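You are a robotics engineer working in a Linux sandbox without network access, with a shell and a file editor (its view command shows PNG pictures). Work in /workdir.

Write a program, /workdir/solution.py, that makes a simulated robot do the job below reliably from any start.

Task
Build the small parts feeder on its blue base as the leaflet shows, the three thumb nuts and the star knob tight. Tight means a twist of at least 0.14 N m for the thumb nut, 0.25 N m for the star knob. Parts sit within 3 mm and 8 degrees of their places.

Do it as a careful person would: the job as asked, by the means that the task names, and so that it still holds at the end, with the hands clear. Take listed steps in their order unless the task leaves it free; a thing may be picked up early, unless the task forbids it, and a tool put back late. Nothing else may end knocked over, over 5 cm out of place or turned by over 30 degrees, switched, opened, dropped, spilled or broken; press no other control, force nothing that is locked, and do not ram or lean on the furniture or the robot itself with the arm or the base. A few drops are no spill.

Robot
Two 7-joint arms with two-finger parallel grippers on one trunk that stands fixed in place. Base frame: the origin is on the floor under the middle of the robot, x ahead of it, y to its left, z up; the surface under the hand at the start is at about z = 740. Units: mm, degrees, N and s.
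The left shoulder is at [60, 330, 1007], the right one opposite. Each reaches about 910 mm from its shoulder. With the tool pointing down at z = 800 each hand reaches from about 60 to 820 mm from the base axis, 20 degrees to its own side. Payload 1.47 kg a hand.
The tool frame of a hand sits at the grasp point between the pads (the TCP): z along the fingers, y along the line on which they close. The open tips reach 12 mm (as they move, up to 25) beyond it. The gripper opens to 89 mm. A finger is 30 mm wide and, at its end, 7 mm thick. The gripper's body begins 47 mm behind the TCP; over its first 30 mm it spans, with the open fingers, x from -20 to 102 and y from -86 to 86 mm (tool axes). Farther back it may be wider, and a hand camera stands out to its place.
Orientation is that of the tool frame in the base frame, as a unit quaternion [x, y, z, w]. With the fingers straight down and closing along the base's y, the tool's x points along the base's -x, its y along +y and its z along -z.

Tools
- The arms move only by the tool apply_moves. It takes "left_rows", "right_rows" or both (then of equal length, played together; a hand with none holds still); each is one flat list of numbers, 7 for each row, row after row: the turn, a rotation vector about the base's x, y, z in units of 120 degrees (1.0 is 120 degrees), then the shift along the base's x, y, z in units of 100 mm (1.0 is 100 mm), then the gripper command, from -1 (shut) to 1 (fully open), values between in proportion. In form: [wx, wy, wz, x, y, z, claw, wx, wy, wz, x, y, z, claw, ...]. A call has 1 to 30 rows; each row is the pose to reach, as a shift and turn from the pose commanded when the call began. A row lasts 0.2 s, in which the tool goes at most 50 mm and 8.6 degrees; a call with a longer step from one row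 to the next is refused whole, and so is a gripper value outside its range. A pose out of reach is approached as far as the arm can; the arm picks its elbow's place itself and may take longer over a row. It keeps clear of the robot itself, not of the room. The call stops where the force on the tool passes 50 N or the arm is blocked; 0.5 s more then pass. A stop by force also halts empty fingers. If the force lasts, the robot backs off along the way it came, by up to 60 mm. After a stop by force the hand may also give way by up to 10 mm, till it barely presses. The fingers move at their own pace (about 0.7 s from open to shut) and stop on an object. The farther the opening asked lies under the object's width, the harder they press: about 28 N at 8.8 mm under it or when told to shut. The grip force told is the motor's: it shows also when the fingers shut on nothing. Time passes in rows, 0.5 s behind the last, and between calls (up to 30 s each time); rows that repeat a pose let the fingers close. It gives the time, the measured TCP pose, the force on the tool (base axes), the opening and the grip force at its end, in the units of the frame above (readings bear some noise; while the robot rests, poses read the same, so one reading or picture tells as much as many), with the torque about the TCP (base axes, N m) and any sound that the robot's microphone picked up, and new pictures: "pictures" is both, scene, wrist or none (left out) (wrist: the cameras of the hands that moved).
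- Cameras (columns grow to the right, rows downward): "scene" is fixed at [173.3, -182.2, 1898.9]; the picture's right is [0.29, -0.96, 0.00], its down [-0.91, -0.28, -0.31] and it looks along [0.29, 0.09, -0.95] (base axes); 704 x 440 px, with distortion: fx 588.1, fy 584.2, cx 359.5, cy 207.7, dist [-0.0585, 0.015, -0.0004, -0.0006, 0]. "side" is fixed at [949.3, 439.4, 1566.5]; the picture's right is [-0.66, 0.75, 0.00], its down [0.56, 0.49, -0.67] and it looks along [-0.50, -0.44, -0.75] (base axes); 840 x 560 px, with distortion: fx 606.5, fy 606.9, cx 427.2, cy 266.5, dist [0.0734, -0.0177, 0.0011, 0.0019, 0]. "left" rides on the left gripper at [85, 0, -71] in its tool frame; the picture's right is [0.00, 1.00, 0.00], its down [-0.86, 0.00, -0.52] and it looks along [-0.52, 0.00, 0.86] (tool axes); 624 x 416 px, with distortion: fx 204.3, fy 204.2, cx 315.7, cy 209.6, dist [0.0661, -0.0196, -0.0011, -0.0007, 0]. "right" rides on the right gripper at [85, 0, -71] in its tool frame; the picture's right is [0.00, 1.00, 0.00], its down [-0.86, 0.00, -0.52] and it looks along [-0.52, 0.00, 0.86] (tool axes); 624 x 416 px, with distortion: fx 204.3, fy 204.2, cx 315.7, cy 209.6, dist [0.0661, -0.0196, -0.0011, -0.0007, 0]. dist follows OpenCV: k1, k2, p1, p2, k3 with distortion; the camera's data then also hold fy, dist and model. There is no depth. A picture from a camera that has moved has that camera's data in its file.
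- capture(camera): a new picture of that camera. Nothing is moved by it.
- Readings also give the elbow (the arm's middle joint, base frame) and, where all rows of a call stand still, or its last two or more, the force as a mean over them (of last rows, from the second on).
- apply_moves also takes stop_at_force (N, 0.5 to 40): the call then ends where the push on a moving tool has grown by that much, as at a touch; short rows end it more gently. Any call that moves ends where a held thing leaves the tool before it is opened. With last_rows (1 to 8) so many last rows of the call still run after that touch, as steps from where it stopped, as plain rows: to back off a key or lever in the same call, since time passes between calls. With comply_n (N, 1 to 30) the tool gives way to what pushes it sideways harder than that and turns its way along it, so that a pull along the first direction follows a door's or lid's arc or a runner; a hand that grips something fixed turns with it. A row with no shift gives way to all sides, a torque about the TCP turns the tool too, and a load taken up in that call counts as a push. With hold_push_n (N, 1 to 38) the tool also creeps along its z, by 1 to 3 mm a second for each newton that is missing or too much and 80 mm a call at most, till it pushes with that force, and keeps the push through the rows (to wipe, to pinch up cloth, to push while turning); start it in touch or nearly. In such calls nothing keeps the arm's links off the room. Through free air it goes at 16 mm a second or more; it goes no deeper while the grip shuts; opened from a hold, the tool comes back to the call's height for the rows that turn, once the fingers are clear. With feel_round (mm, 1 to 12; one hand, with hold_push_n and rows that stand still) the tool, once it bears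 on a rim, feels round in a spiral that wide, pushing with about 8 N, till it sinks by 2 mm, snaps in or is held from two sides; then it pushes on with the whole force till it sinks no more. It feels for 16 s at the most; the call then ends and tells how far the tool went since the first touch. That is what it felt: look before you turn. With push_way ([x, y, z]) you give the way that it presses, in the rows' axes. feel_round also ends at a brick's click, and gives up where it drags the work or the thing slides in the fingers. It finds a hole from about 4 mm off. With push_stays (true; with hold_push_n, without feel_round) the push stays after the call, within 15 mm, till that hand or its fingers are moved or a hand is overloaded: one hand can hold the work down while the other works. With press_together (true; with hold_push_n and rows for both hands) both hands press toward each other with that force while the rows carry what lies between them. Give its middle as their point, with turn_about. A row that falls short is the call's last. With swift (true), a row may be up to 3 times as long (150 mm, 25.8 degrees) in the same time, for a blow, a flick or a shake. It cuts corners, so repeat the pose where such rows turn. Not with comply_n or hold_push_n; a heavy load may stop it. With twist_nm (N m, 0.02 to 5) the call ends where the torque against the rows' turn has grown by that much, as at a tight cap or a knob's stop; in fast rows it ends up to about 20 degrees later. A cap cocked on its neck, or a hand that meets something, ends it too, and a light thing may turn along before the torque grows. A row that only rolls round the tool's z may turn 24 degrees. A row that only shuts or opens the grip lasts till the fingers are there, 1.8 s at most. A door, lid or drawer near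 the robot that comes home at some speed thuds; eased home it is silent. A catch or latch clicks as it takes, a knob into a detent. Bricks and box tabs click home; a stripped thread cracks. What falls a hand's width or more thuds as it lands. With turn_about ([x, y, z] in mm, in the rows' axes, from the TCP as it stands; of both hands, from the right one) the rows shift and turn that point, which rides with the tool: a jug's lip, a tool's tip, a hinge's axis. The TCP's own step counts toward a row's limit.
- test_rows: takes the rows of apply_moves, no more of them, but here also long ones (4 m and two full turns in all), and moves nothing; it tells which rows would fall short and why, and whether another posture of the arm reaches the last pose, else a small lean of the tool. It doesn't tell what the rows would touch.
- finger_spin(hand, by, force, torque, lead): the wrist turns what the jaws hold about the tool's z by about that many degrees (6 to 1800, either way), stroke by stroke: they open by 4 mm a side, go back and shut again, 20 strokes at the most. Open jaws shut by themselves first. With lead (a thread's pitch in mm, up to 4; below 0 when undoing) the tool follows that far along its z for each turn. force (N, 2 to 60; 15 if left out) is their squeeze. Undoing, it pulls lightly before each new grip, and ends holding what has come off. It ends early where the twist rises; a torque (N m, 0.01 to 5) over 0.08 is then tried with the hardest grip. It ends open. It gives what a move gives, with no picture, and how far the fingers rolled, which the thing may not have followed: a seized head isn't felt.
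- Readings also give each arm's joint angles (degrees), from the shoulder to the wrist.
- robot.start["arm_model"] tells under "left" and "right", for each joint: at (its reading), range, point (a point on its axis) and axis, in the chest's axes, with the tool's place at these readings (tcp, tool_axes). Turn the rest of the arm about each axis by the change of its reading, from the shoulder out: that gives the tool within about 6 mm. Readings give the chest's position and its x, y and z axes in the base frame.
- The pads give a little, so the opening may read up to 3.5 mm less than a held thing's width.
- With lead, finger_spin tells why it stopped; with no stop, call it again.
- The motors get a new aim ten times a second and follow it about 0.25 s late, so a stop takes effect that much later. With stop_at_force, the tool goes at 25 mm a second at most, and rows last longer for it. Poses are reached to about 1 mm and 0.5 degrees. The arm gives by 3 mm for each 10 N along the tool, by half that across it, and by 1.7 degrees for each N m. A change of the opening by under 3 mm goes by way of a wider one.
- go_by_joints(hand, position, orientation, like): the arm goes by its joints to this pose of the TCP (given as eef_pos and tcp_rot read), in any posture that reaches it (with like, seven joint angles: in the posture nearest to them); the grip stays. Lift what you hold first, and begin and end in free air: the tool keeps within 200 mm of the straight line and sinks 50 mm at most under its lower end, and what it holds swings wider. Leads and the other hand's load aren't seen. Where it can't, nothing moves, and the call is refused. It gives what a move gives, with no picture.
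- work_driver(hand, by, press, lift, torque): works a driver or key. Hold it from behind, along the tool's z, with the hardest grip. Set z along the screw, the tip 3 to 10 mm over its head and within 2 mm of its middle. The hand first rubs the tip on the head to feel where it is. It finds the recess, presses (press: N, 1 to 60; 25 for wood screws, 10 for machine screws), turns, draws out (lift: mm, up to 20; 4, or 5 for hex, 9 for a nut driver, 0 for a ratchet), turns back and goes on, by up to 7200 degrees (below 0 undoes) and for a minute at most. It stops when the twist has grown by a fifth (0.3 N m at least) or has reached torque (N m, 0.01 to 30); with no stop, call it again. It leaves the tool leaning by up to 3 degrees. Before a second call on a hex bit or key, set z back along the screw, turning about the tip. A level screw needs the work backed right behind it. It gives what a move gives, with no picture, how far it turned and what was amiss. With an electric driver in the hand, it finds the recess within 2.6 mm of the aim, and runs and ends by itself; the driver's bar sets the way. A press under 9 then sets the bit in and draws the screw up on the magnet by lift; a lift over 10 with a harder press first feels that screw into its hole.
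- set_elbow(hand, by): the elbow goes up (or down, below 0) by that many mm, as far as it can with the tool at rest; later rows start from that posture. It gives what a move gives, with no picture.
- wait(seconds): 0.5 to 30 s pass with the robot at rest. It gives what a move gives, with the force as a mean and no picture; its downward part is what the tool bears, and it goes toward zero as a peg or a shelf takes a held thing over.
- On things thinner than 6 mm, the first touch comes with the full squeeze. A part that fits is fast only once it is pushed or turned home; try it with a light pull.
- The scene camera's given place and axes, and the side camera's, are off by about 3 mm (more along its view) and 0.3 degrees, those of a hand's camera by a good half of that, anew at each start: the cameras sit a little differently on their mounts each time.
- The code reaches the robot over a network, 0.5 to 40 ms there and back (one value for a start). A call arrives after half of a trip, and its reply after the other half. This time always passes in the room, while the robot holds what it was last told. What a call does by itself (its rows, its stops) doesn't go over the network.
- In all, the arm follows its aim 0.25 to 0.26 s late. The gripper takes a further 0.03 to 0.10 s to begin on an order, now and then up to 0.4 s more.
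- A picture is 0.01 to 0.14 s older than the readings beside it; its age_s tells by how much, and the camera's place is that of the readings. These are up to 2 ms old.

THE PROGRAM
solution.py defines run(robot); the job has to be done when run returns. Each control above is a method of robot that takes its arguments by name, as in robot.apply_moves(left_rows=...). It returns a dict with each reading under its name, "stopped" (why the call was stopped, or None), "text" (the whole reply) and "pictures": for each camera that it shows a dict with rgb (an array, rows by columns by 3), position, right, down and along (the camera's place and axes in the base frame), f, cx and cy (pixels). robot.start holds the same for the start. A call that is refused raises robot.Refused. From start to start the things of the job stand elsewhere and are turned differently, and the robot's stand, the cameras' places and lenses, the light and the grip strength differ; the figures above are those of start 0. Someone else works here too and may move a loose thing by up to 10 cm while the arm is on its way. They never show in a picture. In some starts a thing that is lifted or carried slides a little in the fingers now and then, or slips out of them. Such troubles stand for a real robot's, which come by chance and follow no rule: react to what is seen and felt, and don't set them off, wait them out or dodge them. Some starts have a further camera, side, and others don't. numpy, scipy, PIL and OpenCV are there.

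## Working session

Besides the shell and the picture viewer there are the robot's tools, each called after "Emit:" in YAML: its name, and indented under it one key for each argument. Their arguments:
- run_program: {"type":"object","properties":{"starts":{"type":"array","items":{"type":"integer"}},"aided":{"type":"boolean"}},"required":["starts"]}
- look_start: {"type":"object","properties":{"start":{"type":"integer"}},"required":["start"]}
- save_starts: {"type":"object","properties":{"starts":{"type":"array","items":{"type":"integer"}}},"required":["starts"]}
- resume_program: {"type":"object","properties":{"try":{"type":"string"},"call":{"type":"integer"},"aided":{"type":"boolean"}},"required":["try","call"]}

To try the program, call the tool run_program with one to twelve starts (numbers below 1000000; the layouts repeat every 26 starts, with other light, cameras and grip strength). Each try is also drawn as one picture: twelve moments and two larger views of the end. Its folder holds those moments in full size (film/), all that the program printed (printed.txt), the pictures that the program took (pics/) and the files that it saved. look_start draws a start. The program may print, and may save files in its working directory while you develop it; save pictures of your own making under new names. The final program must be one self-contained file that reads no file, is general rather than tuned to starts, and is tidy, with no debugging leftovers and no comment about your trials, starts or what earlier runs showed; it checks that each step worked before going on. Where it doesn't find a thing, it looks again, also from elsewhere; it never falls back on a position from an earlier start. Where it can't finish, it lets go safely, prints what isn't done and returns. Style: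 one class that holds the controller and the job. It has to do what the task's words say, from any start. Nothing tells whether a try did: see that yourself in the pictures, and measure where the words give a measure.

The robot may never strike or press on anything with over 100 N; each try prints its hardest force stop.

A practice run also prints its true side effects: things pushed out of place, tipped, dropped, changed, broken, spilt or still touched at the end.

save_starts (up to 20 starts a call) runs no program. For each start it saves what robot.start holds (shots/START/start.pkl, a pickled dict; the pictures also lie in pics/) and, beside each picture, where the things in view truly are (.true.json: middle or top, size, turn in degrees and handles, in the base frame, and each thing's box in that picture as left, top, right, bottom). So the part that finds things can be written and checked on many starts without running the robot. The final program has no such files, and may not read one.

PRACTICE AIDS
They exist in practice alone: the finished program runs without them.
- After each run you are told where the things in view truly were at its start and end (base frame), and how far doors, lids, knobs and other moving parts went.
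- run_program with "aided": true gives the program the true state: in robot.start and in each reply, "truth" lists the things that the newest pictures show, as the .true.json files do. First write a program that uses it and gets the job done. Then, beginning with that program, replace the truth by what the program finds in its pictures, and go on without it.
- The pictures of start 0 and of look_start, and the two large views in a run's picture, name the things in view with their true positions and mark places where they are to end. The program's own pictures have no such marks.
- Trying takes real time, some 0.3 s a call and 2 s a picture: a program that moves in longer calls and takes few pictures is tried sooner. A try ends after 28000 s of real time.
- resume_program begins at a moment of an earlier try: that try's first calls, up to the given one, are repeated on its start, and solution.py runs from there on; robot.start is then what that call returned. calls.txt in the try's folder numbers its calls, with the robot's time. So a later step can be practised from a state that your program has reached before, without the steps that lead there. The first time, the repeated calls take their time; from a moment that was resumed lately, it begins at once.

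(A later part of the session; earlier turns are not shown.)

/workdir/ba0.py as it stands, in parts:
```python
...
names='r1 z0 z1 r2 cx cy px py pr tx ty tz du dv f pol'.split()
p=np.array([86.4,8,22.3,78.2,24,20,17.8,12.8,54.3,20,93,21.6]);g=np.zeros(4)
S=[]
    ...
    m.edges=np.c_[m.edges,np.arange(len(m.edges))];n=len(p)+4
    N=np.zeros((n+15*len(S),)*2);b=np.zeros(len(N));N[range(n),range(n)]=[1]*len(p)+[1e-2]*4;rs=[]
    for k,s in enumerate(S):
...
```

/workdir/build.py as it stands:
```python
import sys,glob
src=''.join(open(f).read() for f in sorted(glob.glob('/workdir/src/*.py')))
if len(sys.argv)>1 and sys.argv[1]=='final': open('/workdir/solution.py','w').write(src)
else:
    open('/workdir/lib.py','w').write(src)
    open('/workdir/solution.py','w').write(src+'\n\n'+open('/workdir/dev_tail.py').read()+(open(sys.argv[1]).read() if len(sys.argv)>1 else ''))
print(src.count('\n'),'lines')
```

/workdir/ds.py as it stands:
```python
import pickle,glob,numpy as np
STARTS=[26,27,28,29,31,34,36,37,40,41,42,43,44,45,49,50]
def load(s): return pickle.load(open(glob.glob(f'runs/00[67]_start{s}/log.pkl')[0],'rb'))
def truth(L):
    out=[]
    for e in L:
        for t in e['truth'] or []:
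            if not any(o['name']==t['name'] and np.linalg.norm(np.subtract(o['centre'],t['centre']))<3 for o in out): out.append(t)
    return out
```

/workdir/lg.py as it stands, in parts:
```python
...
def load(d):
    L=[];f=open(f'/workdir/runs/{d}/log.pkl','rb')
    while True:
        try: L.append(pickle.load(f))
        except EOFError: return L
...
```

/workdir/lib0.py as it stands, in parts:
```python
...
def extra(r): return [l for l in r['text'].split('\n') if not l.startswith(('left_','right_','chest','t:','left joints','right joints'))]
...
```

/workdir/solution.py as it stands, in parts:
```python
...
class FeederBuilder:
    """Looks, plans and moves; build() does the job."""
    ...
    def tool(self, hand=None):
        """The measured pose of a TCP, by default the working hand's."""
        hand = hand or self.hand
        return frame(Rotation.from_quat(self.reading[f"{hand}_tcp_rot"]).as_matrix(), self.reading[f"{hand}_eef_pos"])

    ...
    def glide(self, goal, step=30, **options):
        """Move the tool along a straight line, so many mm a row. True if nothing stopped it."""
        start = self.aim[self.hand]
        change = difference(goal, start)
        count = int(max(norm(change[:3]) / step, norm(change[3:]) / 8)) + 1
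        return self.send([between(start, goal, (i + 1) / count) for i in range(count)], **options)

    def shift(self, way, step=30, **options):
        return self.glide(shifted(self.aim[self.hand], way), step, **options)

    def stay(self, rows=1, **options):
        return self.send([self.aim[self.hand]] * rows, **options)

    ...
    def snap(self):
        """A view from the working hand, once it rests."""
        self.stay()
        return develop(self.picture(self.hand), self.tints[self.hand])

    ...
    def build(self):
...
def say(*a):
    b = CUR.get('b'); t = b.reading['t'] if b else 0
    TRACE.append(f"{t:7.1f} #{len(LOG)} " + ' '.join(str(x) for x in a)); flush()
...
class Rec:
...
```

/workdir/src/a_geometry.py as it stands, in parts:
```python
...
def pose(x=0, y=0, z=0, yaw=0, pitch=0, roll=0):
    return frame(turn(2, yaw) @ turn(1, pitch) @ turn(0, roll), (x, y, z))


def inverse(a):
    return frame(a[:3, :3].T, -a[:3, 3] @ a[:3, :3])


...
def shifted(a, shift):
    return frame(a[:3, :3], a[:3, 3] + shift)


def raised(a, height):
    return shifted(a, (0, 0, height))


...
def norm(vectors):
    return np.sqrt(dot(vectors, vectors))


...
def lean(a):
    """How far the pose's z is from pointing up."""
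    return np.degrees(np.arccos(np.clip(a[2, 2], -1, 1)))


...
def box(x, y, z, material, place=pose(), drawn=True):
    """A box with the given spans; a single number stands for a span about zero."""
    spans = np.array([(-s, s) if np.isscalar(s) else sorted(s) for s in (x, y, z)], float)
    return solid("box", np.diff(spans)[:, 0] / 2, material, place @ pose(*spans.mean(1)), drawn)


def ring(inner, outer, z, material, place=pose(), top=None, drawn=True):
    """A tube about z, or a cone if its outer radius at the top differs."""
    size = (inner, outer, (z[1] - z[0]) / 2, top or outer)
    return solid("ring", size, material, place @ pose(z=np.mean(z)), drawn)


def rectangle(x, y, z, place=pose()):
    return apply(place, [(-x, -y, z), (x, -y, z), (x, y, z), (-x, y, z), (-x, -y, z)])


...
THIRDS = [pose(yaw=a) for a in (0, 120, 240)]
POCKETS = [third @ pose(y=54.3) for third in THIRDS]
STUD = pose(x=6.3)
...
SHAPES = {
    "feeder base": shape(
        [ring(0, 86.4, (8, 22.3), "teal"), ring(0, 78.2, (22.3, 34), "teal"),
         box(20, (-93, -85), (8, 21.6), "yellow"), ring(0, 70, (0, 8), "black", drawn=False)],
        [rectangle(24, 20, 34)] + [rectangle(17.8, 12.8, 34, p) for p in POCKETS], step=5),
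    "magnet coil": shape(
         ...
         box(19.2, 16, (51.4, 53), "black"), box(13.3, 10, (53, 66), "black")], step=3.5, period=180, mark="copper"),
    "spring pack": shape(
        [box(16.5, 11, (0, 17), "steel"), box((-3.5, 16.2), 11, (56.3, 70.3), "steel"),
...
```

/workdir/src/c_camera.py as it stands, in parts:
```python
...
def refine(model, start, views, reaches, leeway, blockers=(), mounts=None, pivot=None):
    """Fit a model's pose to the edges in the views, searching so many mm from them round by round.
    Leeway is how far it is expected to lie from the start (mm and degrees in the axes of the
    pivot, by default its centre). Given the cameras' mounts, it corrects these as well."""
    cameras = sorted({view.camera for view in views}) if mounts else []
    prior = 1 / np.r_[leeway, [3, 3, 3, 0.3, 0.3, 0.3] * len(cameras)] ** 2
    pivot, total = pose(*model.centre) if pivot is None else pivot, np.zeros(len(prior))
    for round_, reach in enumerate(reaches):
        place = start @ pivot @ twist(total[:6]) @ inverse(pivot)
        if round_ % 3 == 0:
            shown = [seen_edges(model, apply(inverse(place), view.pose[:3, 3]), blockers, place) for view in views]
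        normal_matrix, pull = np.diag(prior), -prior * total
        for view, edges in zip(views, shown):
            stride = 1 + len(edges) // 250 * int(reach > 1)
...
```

```bash
cd /workdir; export OMP_NUM_THREADS=1 OPENBLAS_NUM_THREADS=1; sed -i 's/p=np.array(\[86.4,8,22.3,78.2,24,20,17.8,12.8,54.3,20,93,21.6\])/p=np.array([86,8,22.3,78,24,20,17.8,12.8,54,20,93,21.6])/; s/N\[range(n),range(n)\]=\[1\]\*len(p)+\[1e-2\]\*4/N[range(n),range(n)]=[1e9]+[1]*(len(p)-1)+eval(sys.argv[1])/' ba0.py; (python3 ba0.py "[.01,.01,.01,.01]" | tail -3) & (python3 ba0.py "[1e9,1e9,1e9,.01]" | tail -3); wait
```

```text
{'r1': 86.0, 'z0': 8.47, 'z1': 23.37, 'r2': 77.78, 'cx': 23.36, 'cy': 19.45, 'px': 17.3, 'py': 12.22, 'pr': 54.04, 'tx': 19.48, 'ty': 92.71, 'tz': 21.92, 'du': -0.0, 'dv': -0.0, 'f': -0.0, 'pol': -0.07} rms 0.2961118222061627
[ 0.05  0.98 -0.98 -0.03  0.07  0.02] [0.72 0.86 1.93 0.12 0.09 0.1 ]
[-0.18  0.2   0.06] [0.33 0.24 0.22]
{'r1': 86.0, 'z0': 8.34, 'z1': 23.31, 'r2': 77.75, 'cx': 23.45, 'cy': 19.56, 'px': 17.39, 'py': 12.32, 'pr': 54.06, 'tx': 19.48, 'ty': 92.69, 'tz': 21.88, 'du': -0.03, 'dv': -0.54, 'f': -0.3, 'pol': -0.09} rms 0.2974509018606154
[ 0.05  0.72 -0.17  0.08  0.06  0.02] [0.71 0.87 1.92 0.12 0.09 0.09]
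[-0.17  0.2   0.07] [0.33 0.24 0.22]
```

```bash
cd /workdir; sed -n '1,3p;142,148p;357,361p' runs/009_start1/calls.txt | cut -c1-200; cat runs/009_start1/printed.txt
```

```text
1 4.0 s go_by_joints
2 7.8 s go_by_joints
3 8.5 s apply_moves
142 223.0 s apply_moves
143 225.0 s go_by_joints
144 226.9 s go_by_joints
145 227.6 s apply_moves
146 227.6 s capture
147 228.7 s apply_moves
148 229.5 s apply_moves
357 508.5 s go_by_joints
358 509.3 s apply_moves
359 509.3 s capture
360 510.4 s apply_moves
361 511.1 s apply_moves
Stopped: the clamp washer is not to be found. Not done: clamp washer, star knob, light gate, air jet, track wiper.
t 1598.3 cpu 254 MB 351
```

```bash
cd /workdir; python3 - <<'EOF'
s=open('src/a_geometry.py').read()
s=s.replace("""        [ring(0, 86.4, (8, 22.3), "teal"), ring(0, 78.2, (22.3, 34), "teal"),
         box(20, (-93, -85), (8, 21.6), "yellow"), ring(0, 70, (0, 8), "black", drawn=False)],
        [rectangle(24, 20, 34)] + [rectangle(17.8, 12.8, 34, p) for p in POCKETS], step=5),""","""        [ring(0, 86, (8.4, 23.5), "teal"), ring(0, 77.8, (23.5, 34), "teal"),
         box(19.5, (-92.7, -85), (8.4, 21.9), "yellow"), ring(0, 70, (0, 8.4), "black", drawn=False)],
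        [rectangle(23.4, 19.5, 34)] + [rectangle(17.3, 12.3, 34, p) for p in POCKETS], step=5),""").replace("pose(y=54.3)","pose(y=54)")
open('src/a_geometry.py','w').write(s)
s=open('src/c_camera.py').read()
s=s.replace("[3, 3, 3, 0.3, 0.3, 0.3] * len(cameras)","[2, 2, 4, 0.25, 0.25, 0.25] * len(cameras)")
open('src/c_camera.py','w').write(s)
EOF
cat > resume.py <<'EOF'
# python3 resume.py RUN INDEX [extra.py]: dev solution.py that restores the state logged at that capture (resume at call INDEX+1)
import subprocess,sys,base64,zlib,pickle
subprocess.run(['python3','/workdir/build.py'])
from lg import *
L=load(sys.argv[1]);i=int(sys.argv[2]);st=L[i]['state']
if os.environ.get('MOUNTS'): st['mounts']=pickle.load(open(os.environ['MOUNTS'],'rb'))
blob=base64.b64encode(zlib.compress(pickle.dumps(st))).decode()
open('/workdir/solution.py','a').write(f'''
import base64, zlib
STATE = pickle.loads(zlib.decompress(base64.b64decode("{blob}")))
def restore(robot):
    rec = Rec(robot); rec.start = dict(STATE['reading'], pictures=STATE['mounts'])
    b = CUR['b'] = FeederBuilder(rec)
    for k, v in STATE.items():
        if k not in ('things', 'held', 'reading'): setattr(b, k, v)
    b.things = [Record(**t, model=SHAPES[t['name']]) for t in STATE['things']]
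    b.base = b.things[0]; b.held = None if STATE['held'] is None else b.things[STATE['held']]
    return b
def run(robot):
    b = restore(robot)
    try: main(b)
    except Exception: say(traceback.format_exc()); print(traceback.format_exc()[-600:])
    say('END')
def main(b):
    b.survey = lambda: None; b.build()
'''+(open(sys.argv[3]).read() if len(sys.argv)>3 else ''))
print('resume at call',i+1)
EOF
cat > x1.py <<'EOF'
def main(b):
    t = b.held; P = pose(488.25, -160.8, 740, yaw=87.5) @ raised(POCKETS[0], 24)
    T = P @ inverse(t.grasp)
    def tru():
        x = min([x for x in b.reading['truth'] if x['name'] == 'spring pack'], key=lambda x: norm(b.tool()[:3, 3] - x['centre']))
        return f"{x['centre']} t{x['tilt']} y{x['yaw']}"
    def rep(tag): say(tag, (b.tool()[:3, 3] - T[:3, 3]).round(1), 'F', b.reading.get('left_mean force'), b.reading['left_wrist_force'], 'M', b.reading['left_ft_torque'], f"lean{lean(b.tool()):.1f}", tru())
    def peck(dx, dy):
        b.glide(shifted(T, (dx, dy, 13)), 5); e = (b.tool()[:3, 3] - T[:3, 3]).round(1)
        ok = b.shift((0, 0, -7), 1, stop_at_force=3); rep(f'XX peck {dx} {dy} from {e} {ok}'); return ok
    def up(): b.shift((0, 0, T[2, 3] + 13 - b.aim['left'][2, 3]), 5)
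    b.glide(raised(T, 13), 10); b.snap()
    for dx, dy in [(0, 0), (.7, 0), (1.4, 0), (2.1, 0), (-.7, 0), (-1.4, 0), (-2.1, 0), (0, .7), (0, 1.4), (0, 2.1), (0, -.7), (0, -1.4), (0, -2.1)]:
        if not peck(dx, dy):
            b.stay(3, hold_push_n=5, comply_n=1, push_way=[0, 0, -1]); rep('XX   comply')
        up()
    for dx, dy in [(2.8, 0), (0, -2.8)]:
        peck(dx, dy); b.snap()
        for k in range(5):
            b.shift(-np.array([dx, dy, 0]) / 4, hold_push_n=2.5, push_way=[0, 0, -1]); rep('XX   slide')
        up()
    peck(0, 0)
    for k in range(6):
        b.shift((0, 0.7, 0)); b.stay(2); rep('XX   wall')
    b.snap()
EOF
python3 resume.py 009_start1 145 x1.py
```

```text
1625 lines
resume at call 146
```

Emit:
resume_program:
  try: "009_start1"
  call: 146
  aided: true

```text
start 1: the program ran to its end; ended at 314 s after 86 calls; force stops 0; side effects: bf pack1 is still touched; picture: runs/010_start1/film.png
truly, at the start (base frame, mm): feeder base middle [492.0, -161.0, 757.0], turned 87.0 degrees; magnet coil middle [475.0, 150.0, 773.0], turned 131.0 degrees; spring pack middle [517.0, -35.0, 784.0], turned 32.0 degrees; spring pack middle [430.0, 57.0, 784.0], turned 137.0 degrees; spring pack middle [309.0, -40.0, 792.0], turned 131.0 degrees; drive plate middle [411.0, 306.0, 777.0], turned 136.0 degrees; drive cover middle [676.0, 271.0, 784.0], turned 130.0 degrees; small feeder bowl middle [468.0, -536.0, 762.0], turned -3.0 degrees; centre cone middle [588.0, 42.0, 749.0], turned -104.0 degrees; clamp washer middle [342.0, -305.0, 758.0], turned -90.0 degrees; track wiper middle [637.0, -347.0, 757.0], turned 33.0 degrees; air jet middle [636.0, -420.0, 757.0], turned -41.0 degrees; light gate middle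 [634.0, -97.0, 757.0], turned -117.0 degrees; thumb nut middle [298.0, -365.0, 747.0], turned 31.0 degrees; thumb nut middle [509.0, -404.0, 747.0], turned -106.0 degrees; thumb nut middle [382.0, 131.0, 747.0], turned 179.0 degrees
truly, at the end (base frame, mm): feeder base middle [492.0, -161.0, 757.0], turned 87.0 degrees; magnet coil middle [488.0, -161.0, 797.0], turned 88.0 degrees; spring pack middle [517.0, -35.0, 784.0], turned 32.0 degrees; spring pack middle [433.0, -155.0, 819.0], turned 87.0 degrees; spring pack middle [309.0, -40.0, 792.0], turned 131.0 degrees; drive plate middle [411.0, 306.0, 777.0], turned 136.0 degrees; drive cover middle [676.0, 271.0, 784.0], turned 130.0 degrees; small feeder bowl middle [468.0, -536.0, 762.0], turned -3.0 degrees; centre cone middle [588.0, 42.0, 749.0], turned -104.0 degrees; clamp washer middle [342.0, -305.0, 758.0], turned -90.0 degrees; track wiper middle [637.0, -347.0, 757.0], turned 33.0 degrees; air jet middle [636.0, -420.0, 757.0], turned -41.0 degrees; light gate middle [634.0, -97.0, 757.0], turned -117.0 degrees; thumb nut middle [298.0, -365.0, 747.0], turned 31.0 degrees; thumb nut middle [509.0, -404.0, 747.0], turned -106.0 degrees; thumb nut middle [382.0, 131.0, 747.0], turned 179.0 degrees
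```

```bash
cd /workdir; grep XX runs/010*/trace.txt | cut -c14-200
```

```text
 peck 0 0 from [-0.3  0.2 12.6] True [0.  0.2 6. ] F [0.15, 0.04, -1.53] [0.3, 0.5, -2.5] M [0.02, -0.03, -0.03] lean179.7 [434.0, -158.0, 815.0] t0 y88.0
 peck 0.7 0 from [ 1.2  0.7 13.4] True [0.3 0.5 5.9] F [0.15, 0.04, -1.53] [-0.2, -1.0, -1.5] M [0.03, 0.02, 0.0] lean179.7 [435.0, -158.0, 815.0] t1 y88.0
X peck 1.4 0 from [ 1.7 -0.9 13.1] False [ 1.1 -0.9  9.1] F [0.15, 0.04, -1.53] [-0.1, -1.0, 0.7] M [-0.03, 0.0, -0.04] lean179.8 [435.0, -159.0, 818.0] t0 y88.0
X   comply [ 1.1 -0.9  9. ] F [-1.7, 1.3, 2.74] [-1.4, 3.1, 3.0] M [0.05, 0.08, -0.02] lean179.7 [435.0, -159.0, 818.0] t0 y88.0
X peck 2.1 0 from [ 3.3  1.1 10.9] False [2.7 0.7 9.7] F [-1.7, 1.3, 2.74] [0.7, 0.8, 0.6] M [0.04, -0.04, 0.01] lean179.7 [437.0, -158.0, 819.0] t0 y88.0
X   comply [2.7 0.6 9.7] F [-0.07, 0.73, 2.56] [-0.6, 2.0, 3.3] M [0.11, -0.05, -0.01] lean179.7 [437.0, -158.0, 819.0] t0 y88.0
X peck -0.7 0 from [-1.   0.5 10.6] True [-0.6  0.6  3.3] F [-0.07, 0.73, 2.56] [2.3, -0.3, -1.4] M [0.02, -0.15, -0.02] lean179.7 [434.0, -158.0, 812.0] t0 y87.0
X peck -1.4 0 from [-1.7  0.4  9.7] False [-0.6  0.2  8.2] F [-0.07, 0.73, 2.56] [0.9, 0.0, 0.8] M [0.01, 0.0, 0.01] lean179.9 [434.0, -158.0, 817.0] t0 y87.0
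X   comply [-0.6  0.4  3.4] F [1.24, 0.84, 1.2] [2.3, -0.2, -1.7] M [-0.01, -0.13, 0.0] lean179.7 [434.0, -158.0, 812.0] t0 y87.0
X peck -2.1 0 from [-3.3 -0.2 14.3] False [-2.6 -0.6  9.6] F [1.24, 0.84, 1.2] [0.1, -0.4, -0.5] M [0.02, 0.02, -0.04] lean179.6 [431.0, -159.0, 818.0] t0 y88.0
X   comply [-2.5 -0.6  9.6] F [-0.32, 1.15, 1.85] [-1.4, 1.1, 3.3] M [0.08, 0.09, 0.0] lean179.5 [431.0, -159.0, 818.0] t1 y88.0
X peck 0 0.7 from [ 0.3  0.9 10.6] True [-0.2  1.3  3.3] F [-0.32, 1.15, 1.85] [0.4, -0.5, -2.0] M [-0.03, -0.02, -0.04] lean179.8 [434.0, -157.0, 812.0] t0 y87.0
X peck 0 1.4 from [-0.4  1.2 10. ] True [-0.1  1.4  3.4] F [-0.32, 1.15, 1.85] [-0.2, 0.1, -0.7] M [-0.05, 0.02, 0.0] lean179.8 [434.0, -157.0, 812.0] t0 y87.0
X peck 0 2.1 from [-0.8  1.7  9.3] False [-1.   1.6  5.8] F [-0.32, 1.15, 1.85] [0.5, -1.6, -2.5] M [-0.14, -0.06, 0.0] lean179.6 [434.0, -157.0, 815.0] t0 y87.0
X   comply [-0.7  1.4 -0.4] F [0.0, -1.11, -0.96] [-0.5, -0.9, -0.5] M [-0.03, 0.03, 0.0] lean179.8 [434.0, -157.0, 809.0] t0 y87.0
X peck 0 -0.7 from [ 0.3 -1.  12.2] False [ 0.2 -0.1  8.6] F [0.0, -1.11, -0.96] [-0.4, -0.5, -1.0] M [0.0, 0.03, -0.01] lean179.6 [435.0, -158.0, 817.0] t0 y88.0
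X   comply [0.2 0.  8.5] F [-0.81, 1.62, 2.25] [-0.4, 1.8, 3.2] M [0.06, 0.09, -0.05] lean179.8 [435.0, -158.0, 817.0] t0 y88.0
X peck 0 -1.4 from [ 0.5 -1.2 10.3] False [ 0.2 -1.6  9.8] F [-0.81, 1.62, 2.25] [0.9, 0.0, 0.3] M [0.01, 0.01, -0.03] lean179.9 [434.0, -160.0, 818.0] t0 y88.0
X   comply [ 0.3 -1.7  9.8] F [-0.46, 1.36, 2.48] [-0.7, 1.5, 3.4] M [-0.01, 0.08, -0.02] lean179.9 [434.0, -160.0, 818.0] t0 y88.0
X peck 0 -2.1 from [ 0.  -1.  10.3] False [-0.3 -1.2  9.7] F [-0.46, 1.36, 2.48] [-0.3, 0.9, 0.4] M [-0.04, 0.01, 0.02] lean179.9 [434.0, -160.0, 818.0] t0 y88.0
X   comply [-0.2 -1.3  9.7] F [-0.49, 1.2, 2.02] [-1.4, 1.8, 2.8] M [0.01, 0.1, -0.01] lean179.9 [434.0, -160.0, 818.0] t0 y88.0
X peck 2.8 0 from [ 2.1 -1.   9.8] False [ 2.6 -0.8  9.7] F [-0.49, 1.2, 2.02] [-0.3, -0.3, 0.1] M [-0.03, 0.03, -0.02] lean179.7 [437.0, -159.0, 819.0] t0 y87.0
X   slide [ 2.6 -0.8  9.7] F [-0.23, -0.11, 0.09] [-0.6, 0.0, -0.7] M [-0.04, -0.01, -0.02] lean179.7 [437.0, -159.0, 819.0] t0 y87.0
X   slide [ 1.  -0.1  8.9] F [-0.23, -0.11, 0.09] [-1.1, -0.1, -2.1] M [0.01, 0.01, -0.03] lean179.5 [435.0, -158.0, 818.0] t0 y87.0
X   slide [ 0.6 -0.2  8.5] F [-0.23, -0.11, 0.09] [-0.1, 0.7, 0.0] M [0.02, 0.0, -0.02] lean179.6 [435.0, -159.0, 817.0] t0 y87.0
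X   slide [0.3 0.2 7.2] F [-0.23, -0.11, 0.09] [0.3, 0.4, -2.2] M [-0.01, 0.0, 0.0] lean179.5 [434.0, -158.0, 816.0] t0 y87.0
X   slide [-0.2  0.4  7. ] F [-0.23, -0.11, 0.09] [1.6, 0.0, -0.7] M [0.07, -0.08, -0.02] lean179.7 [434.0, -158.0, 816.0] t0 y87.0
X peck 0 -2.8 from [-0.4 -3.2 12.5] False [-0.6 -4.   9.6] F [-0.23, -0.11, 0.09] [1.1, 0.7, 0.7] M [-0.02, -0.04, -0.02] lean179.7 [434.0, -163.0, 818.0] t0 y88.0
X   slide [-1.7 -2.9  9.5] F [0.7, -0.65, 0.28] [0.4, -1.0, 0.1] M [-0.01, -0.08, 0.03] lean179.7 [433.0, -162.0, 818.0] t0 y88.0
X   slide [-1.8 -2.2  9.6] F [0.7, -0.65, 0.28] [0.7, -0.5, 0.4] M [-0.06, -0.07, -0.01] lean179.7 [433.0, -161.0, 818.0] t0 y88.0
X   slide [-1.7 -1.7  9.5] F [0.7, -0.65, 0.28] [-0.2, -1.2, 0.9] M [-0.13, 0.0, -0.01] lean179.5 [433.0, -161.0, 818.0] t1 y88.0
X   slide [-1.6 -1.5  9.5] F [0.7, -0.65, 0.28] [0.5, -0.7, 1.5] M [-0.13, -0.01, -0.02] lean179.5 [433.0, -160.0, 818.0] t1 y88.0
X   slide [-0.6  0.6  8.6] F [0.7, -0.65, 0.28] [1.3, 0.3, 0.2] M [0.0, -0.09, 0.01] lean179.9 [434.0, -158.0, 818.0] t0 y88.0
X peck 0 0 from [-0.7 -1.4 13.7] False [-1.  -1.1  9.6] F [0.7, -0.65, 0.28] [1.2, -0.1, -0.1] M [-0.06, -0.04, 0.0] lean179.7 [433.0, -160.0, 818.0] t0 y87.0
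X   wall [-0.9 -0.2 10.3] F [-0.25, -0.12, -1.64] [0.2, -0.3, -1.6] M [0.01, -0.01, -0.01] lean179.8 [433.0, -159.0, 819.0] t0 y87.0
X   wall [-0.8  0.9  9.6] F [0.25, 0.17, -1.46] [-0.2, 1.3, -1.0] M [0.0, 0.04, -0.01] lean179.8 [433.0, -158.0, 819.0] t0 y87.0
X   wall [-0.8  0.9  9.5] F [0.23, -0.07, -1.41] [0.0, 0.1, -1.9] M [-0.02, 0.01, -0.01] lean179.8 [433.0, -158.0, 818.0] t0 y87.0
X   wall [-0.9  1.9 10.1] F [0.08, -0.17, -1.34] [0.2, -1.2, -1.2] M [0.03, -0.02, 0.02] lean179.8 [433.0, -157.0, 819.0] t0 y87.0
X   wall [-1.   3.1  9.8] F [-0.14, -0.12, -1.29] [-0.1, 0.1, -0.7] M [0.02, -0.02, 0.0] lean179.8 [433.0, -156.0, 819.0] t0 y87.0
X   wall [-1.   3.6  9.9] F [0.07, -1.62, -0.5] [0.4, -1.8, 0.3] M [-0.13, 0.01, -0.03] lean179.5 [433.0, -155.0, 819.0] t0 y87.0
```

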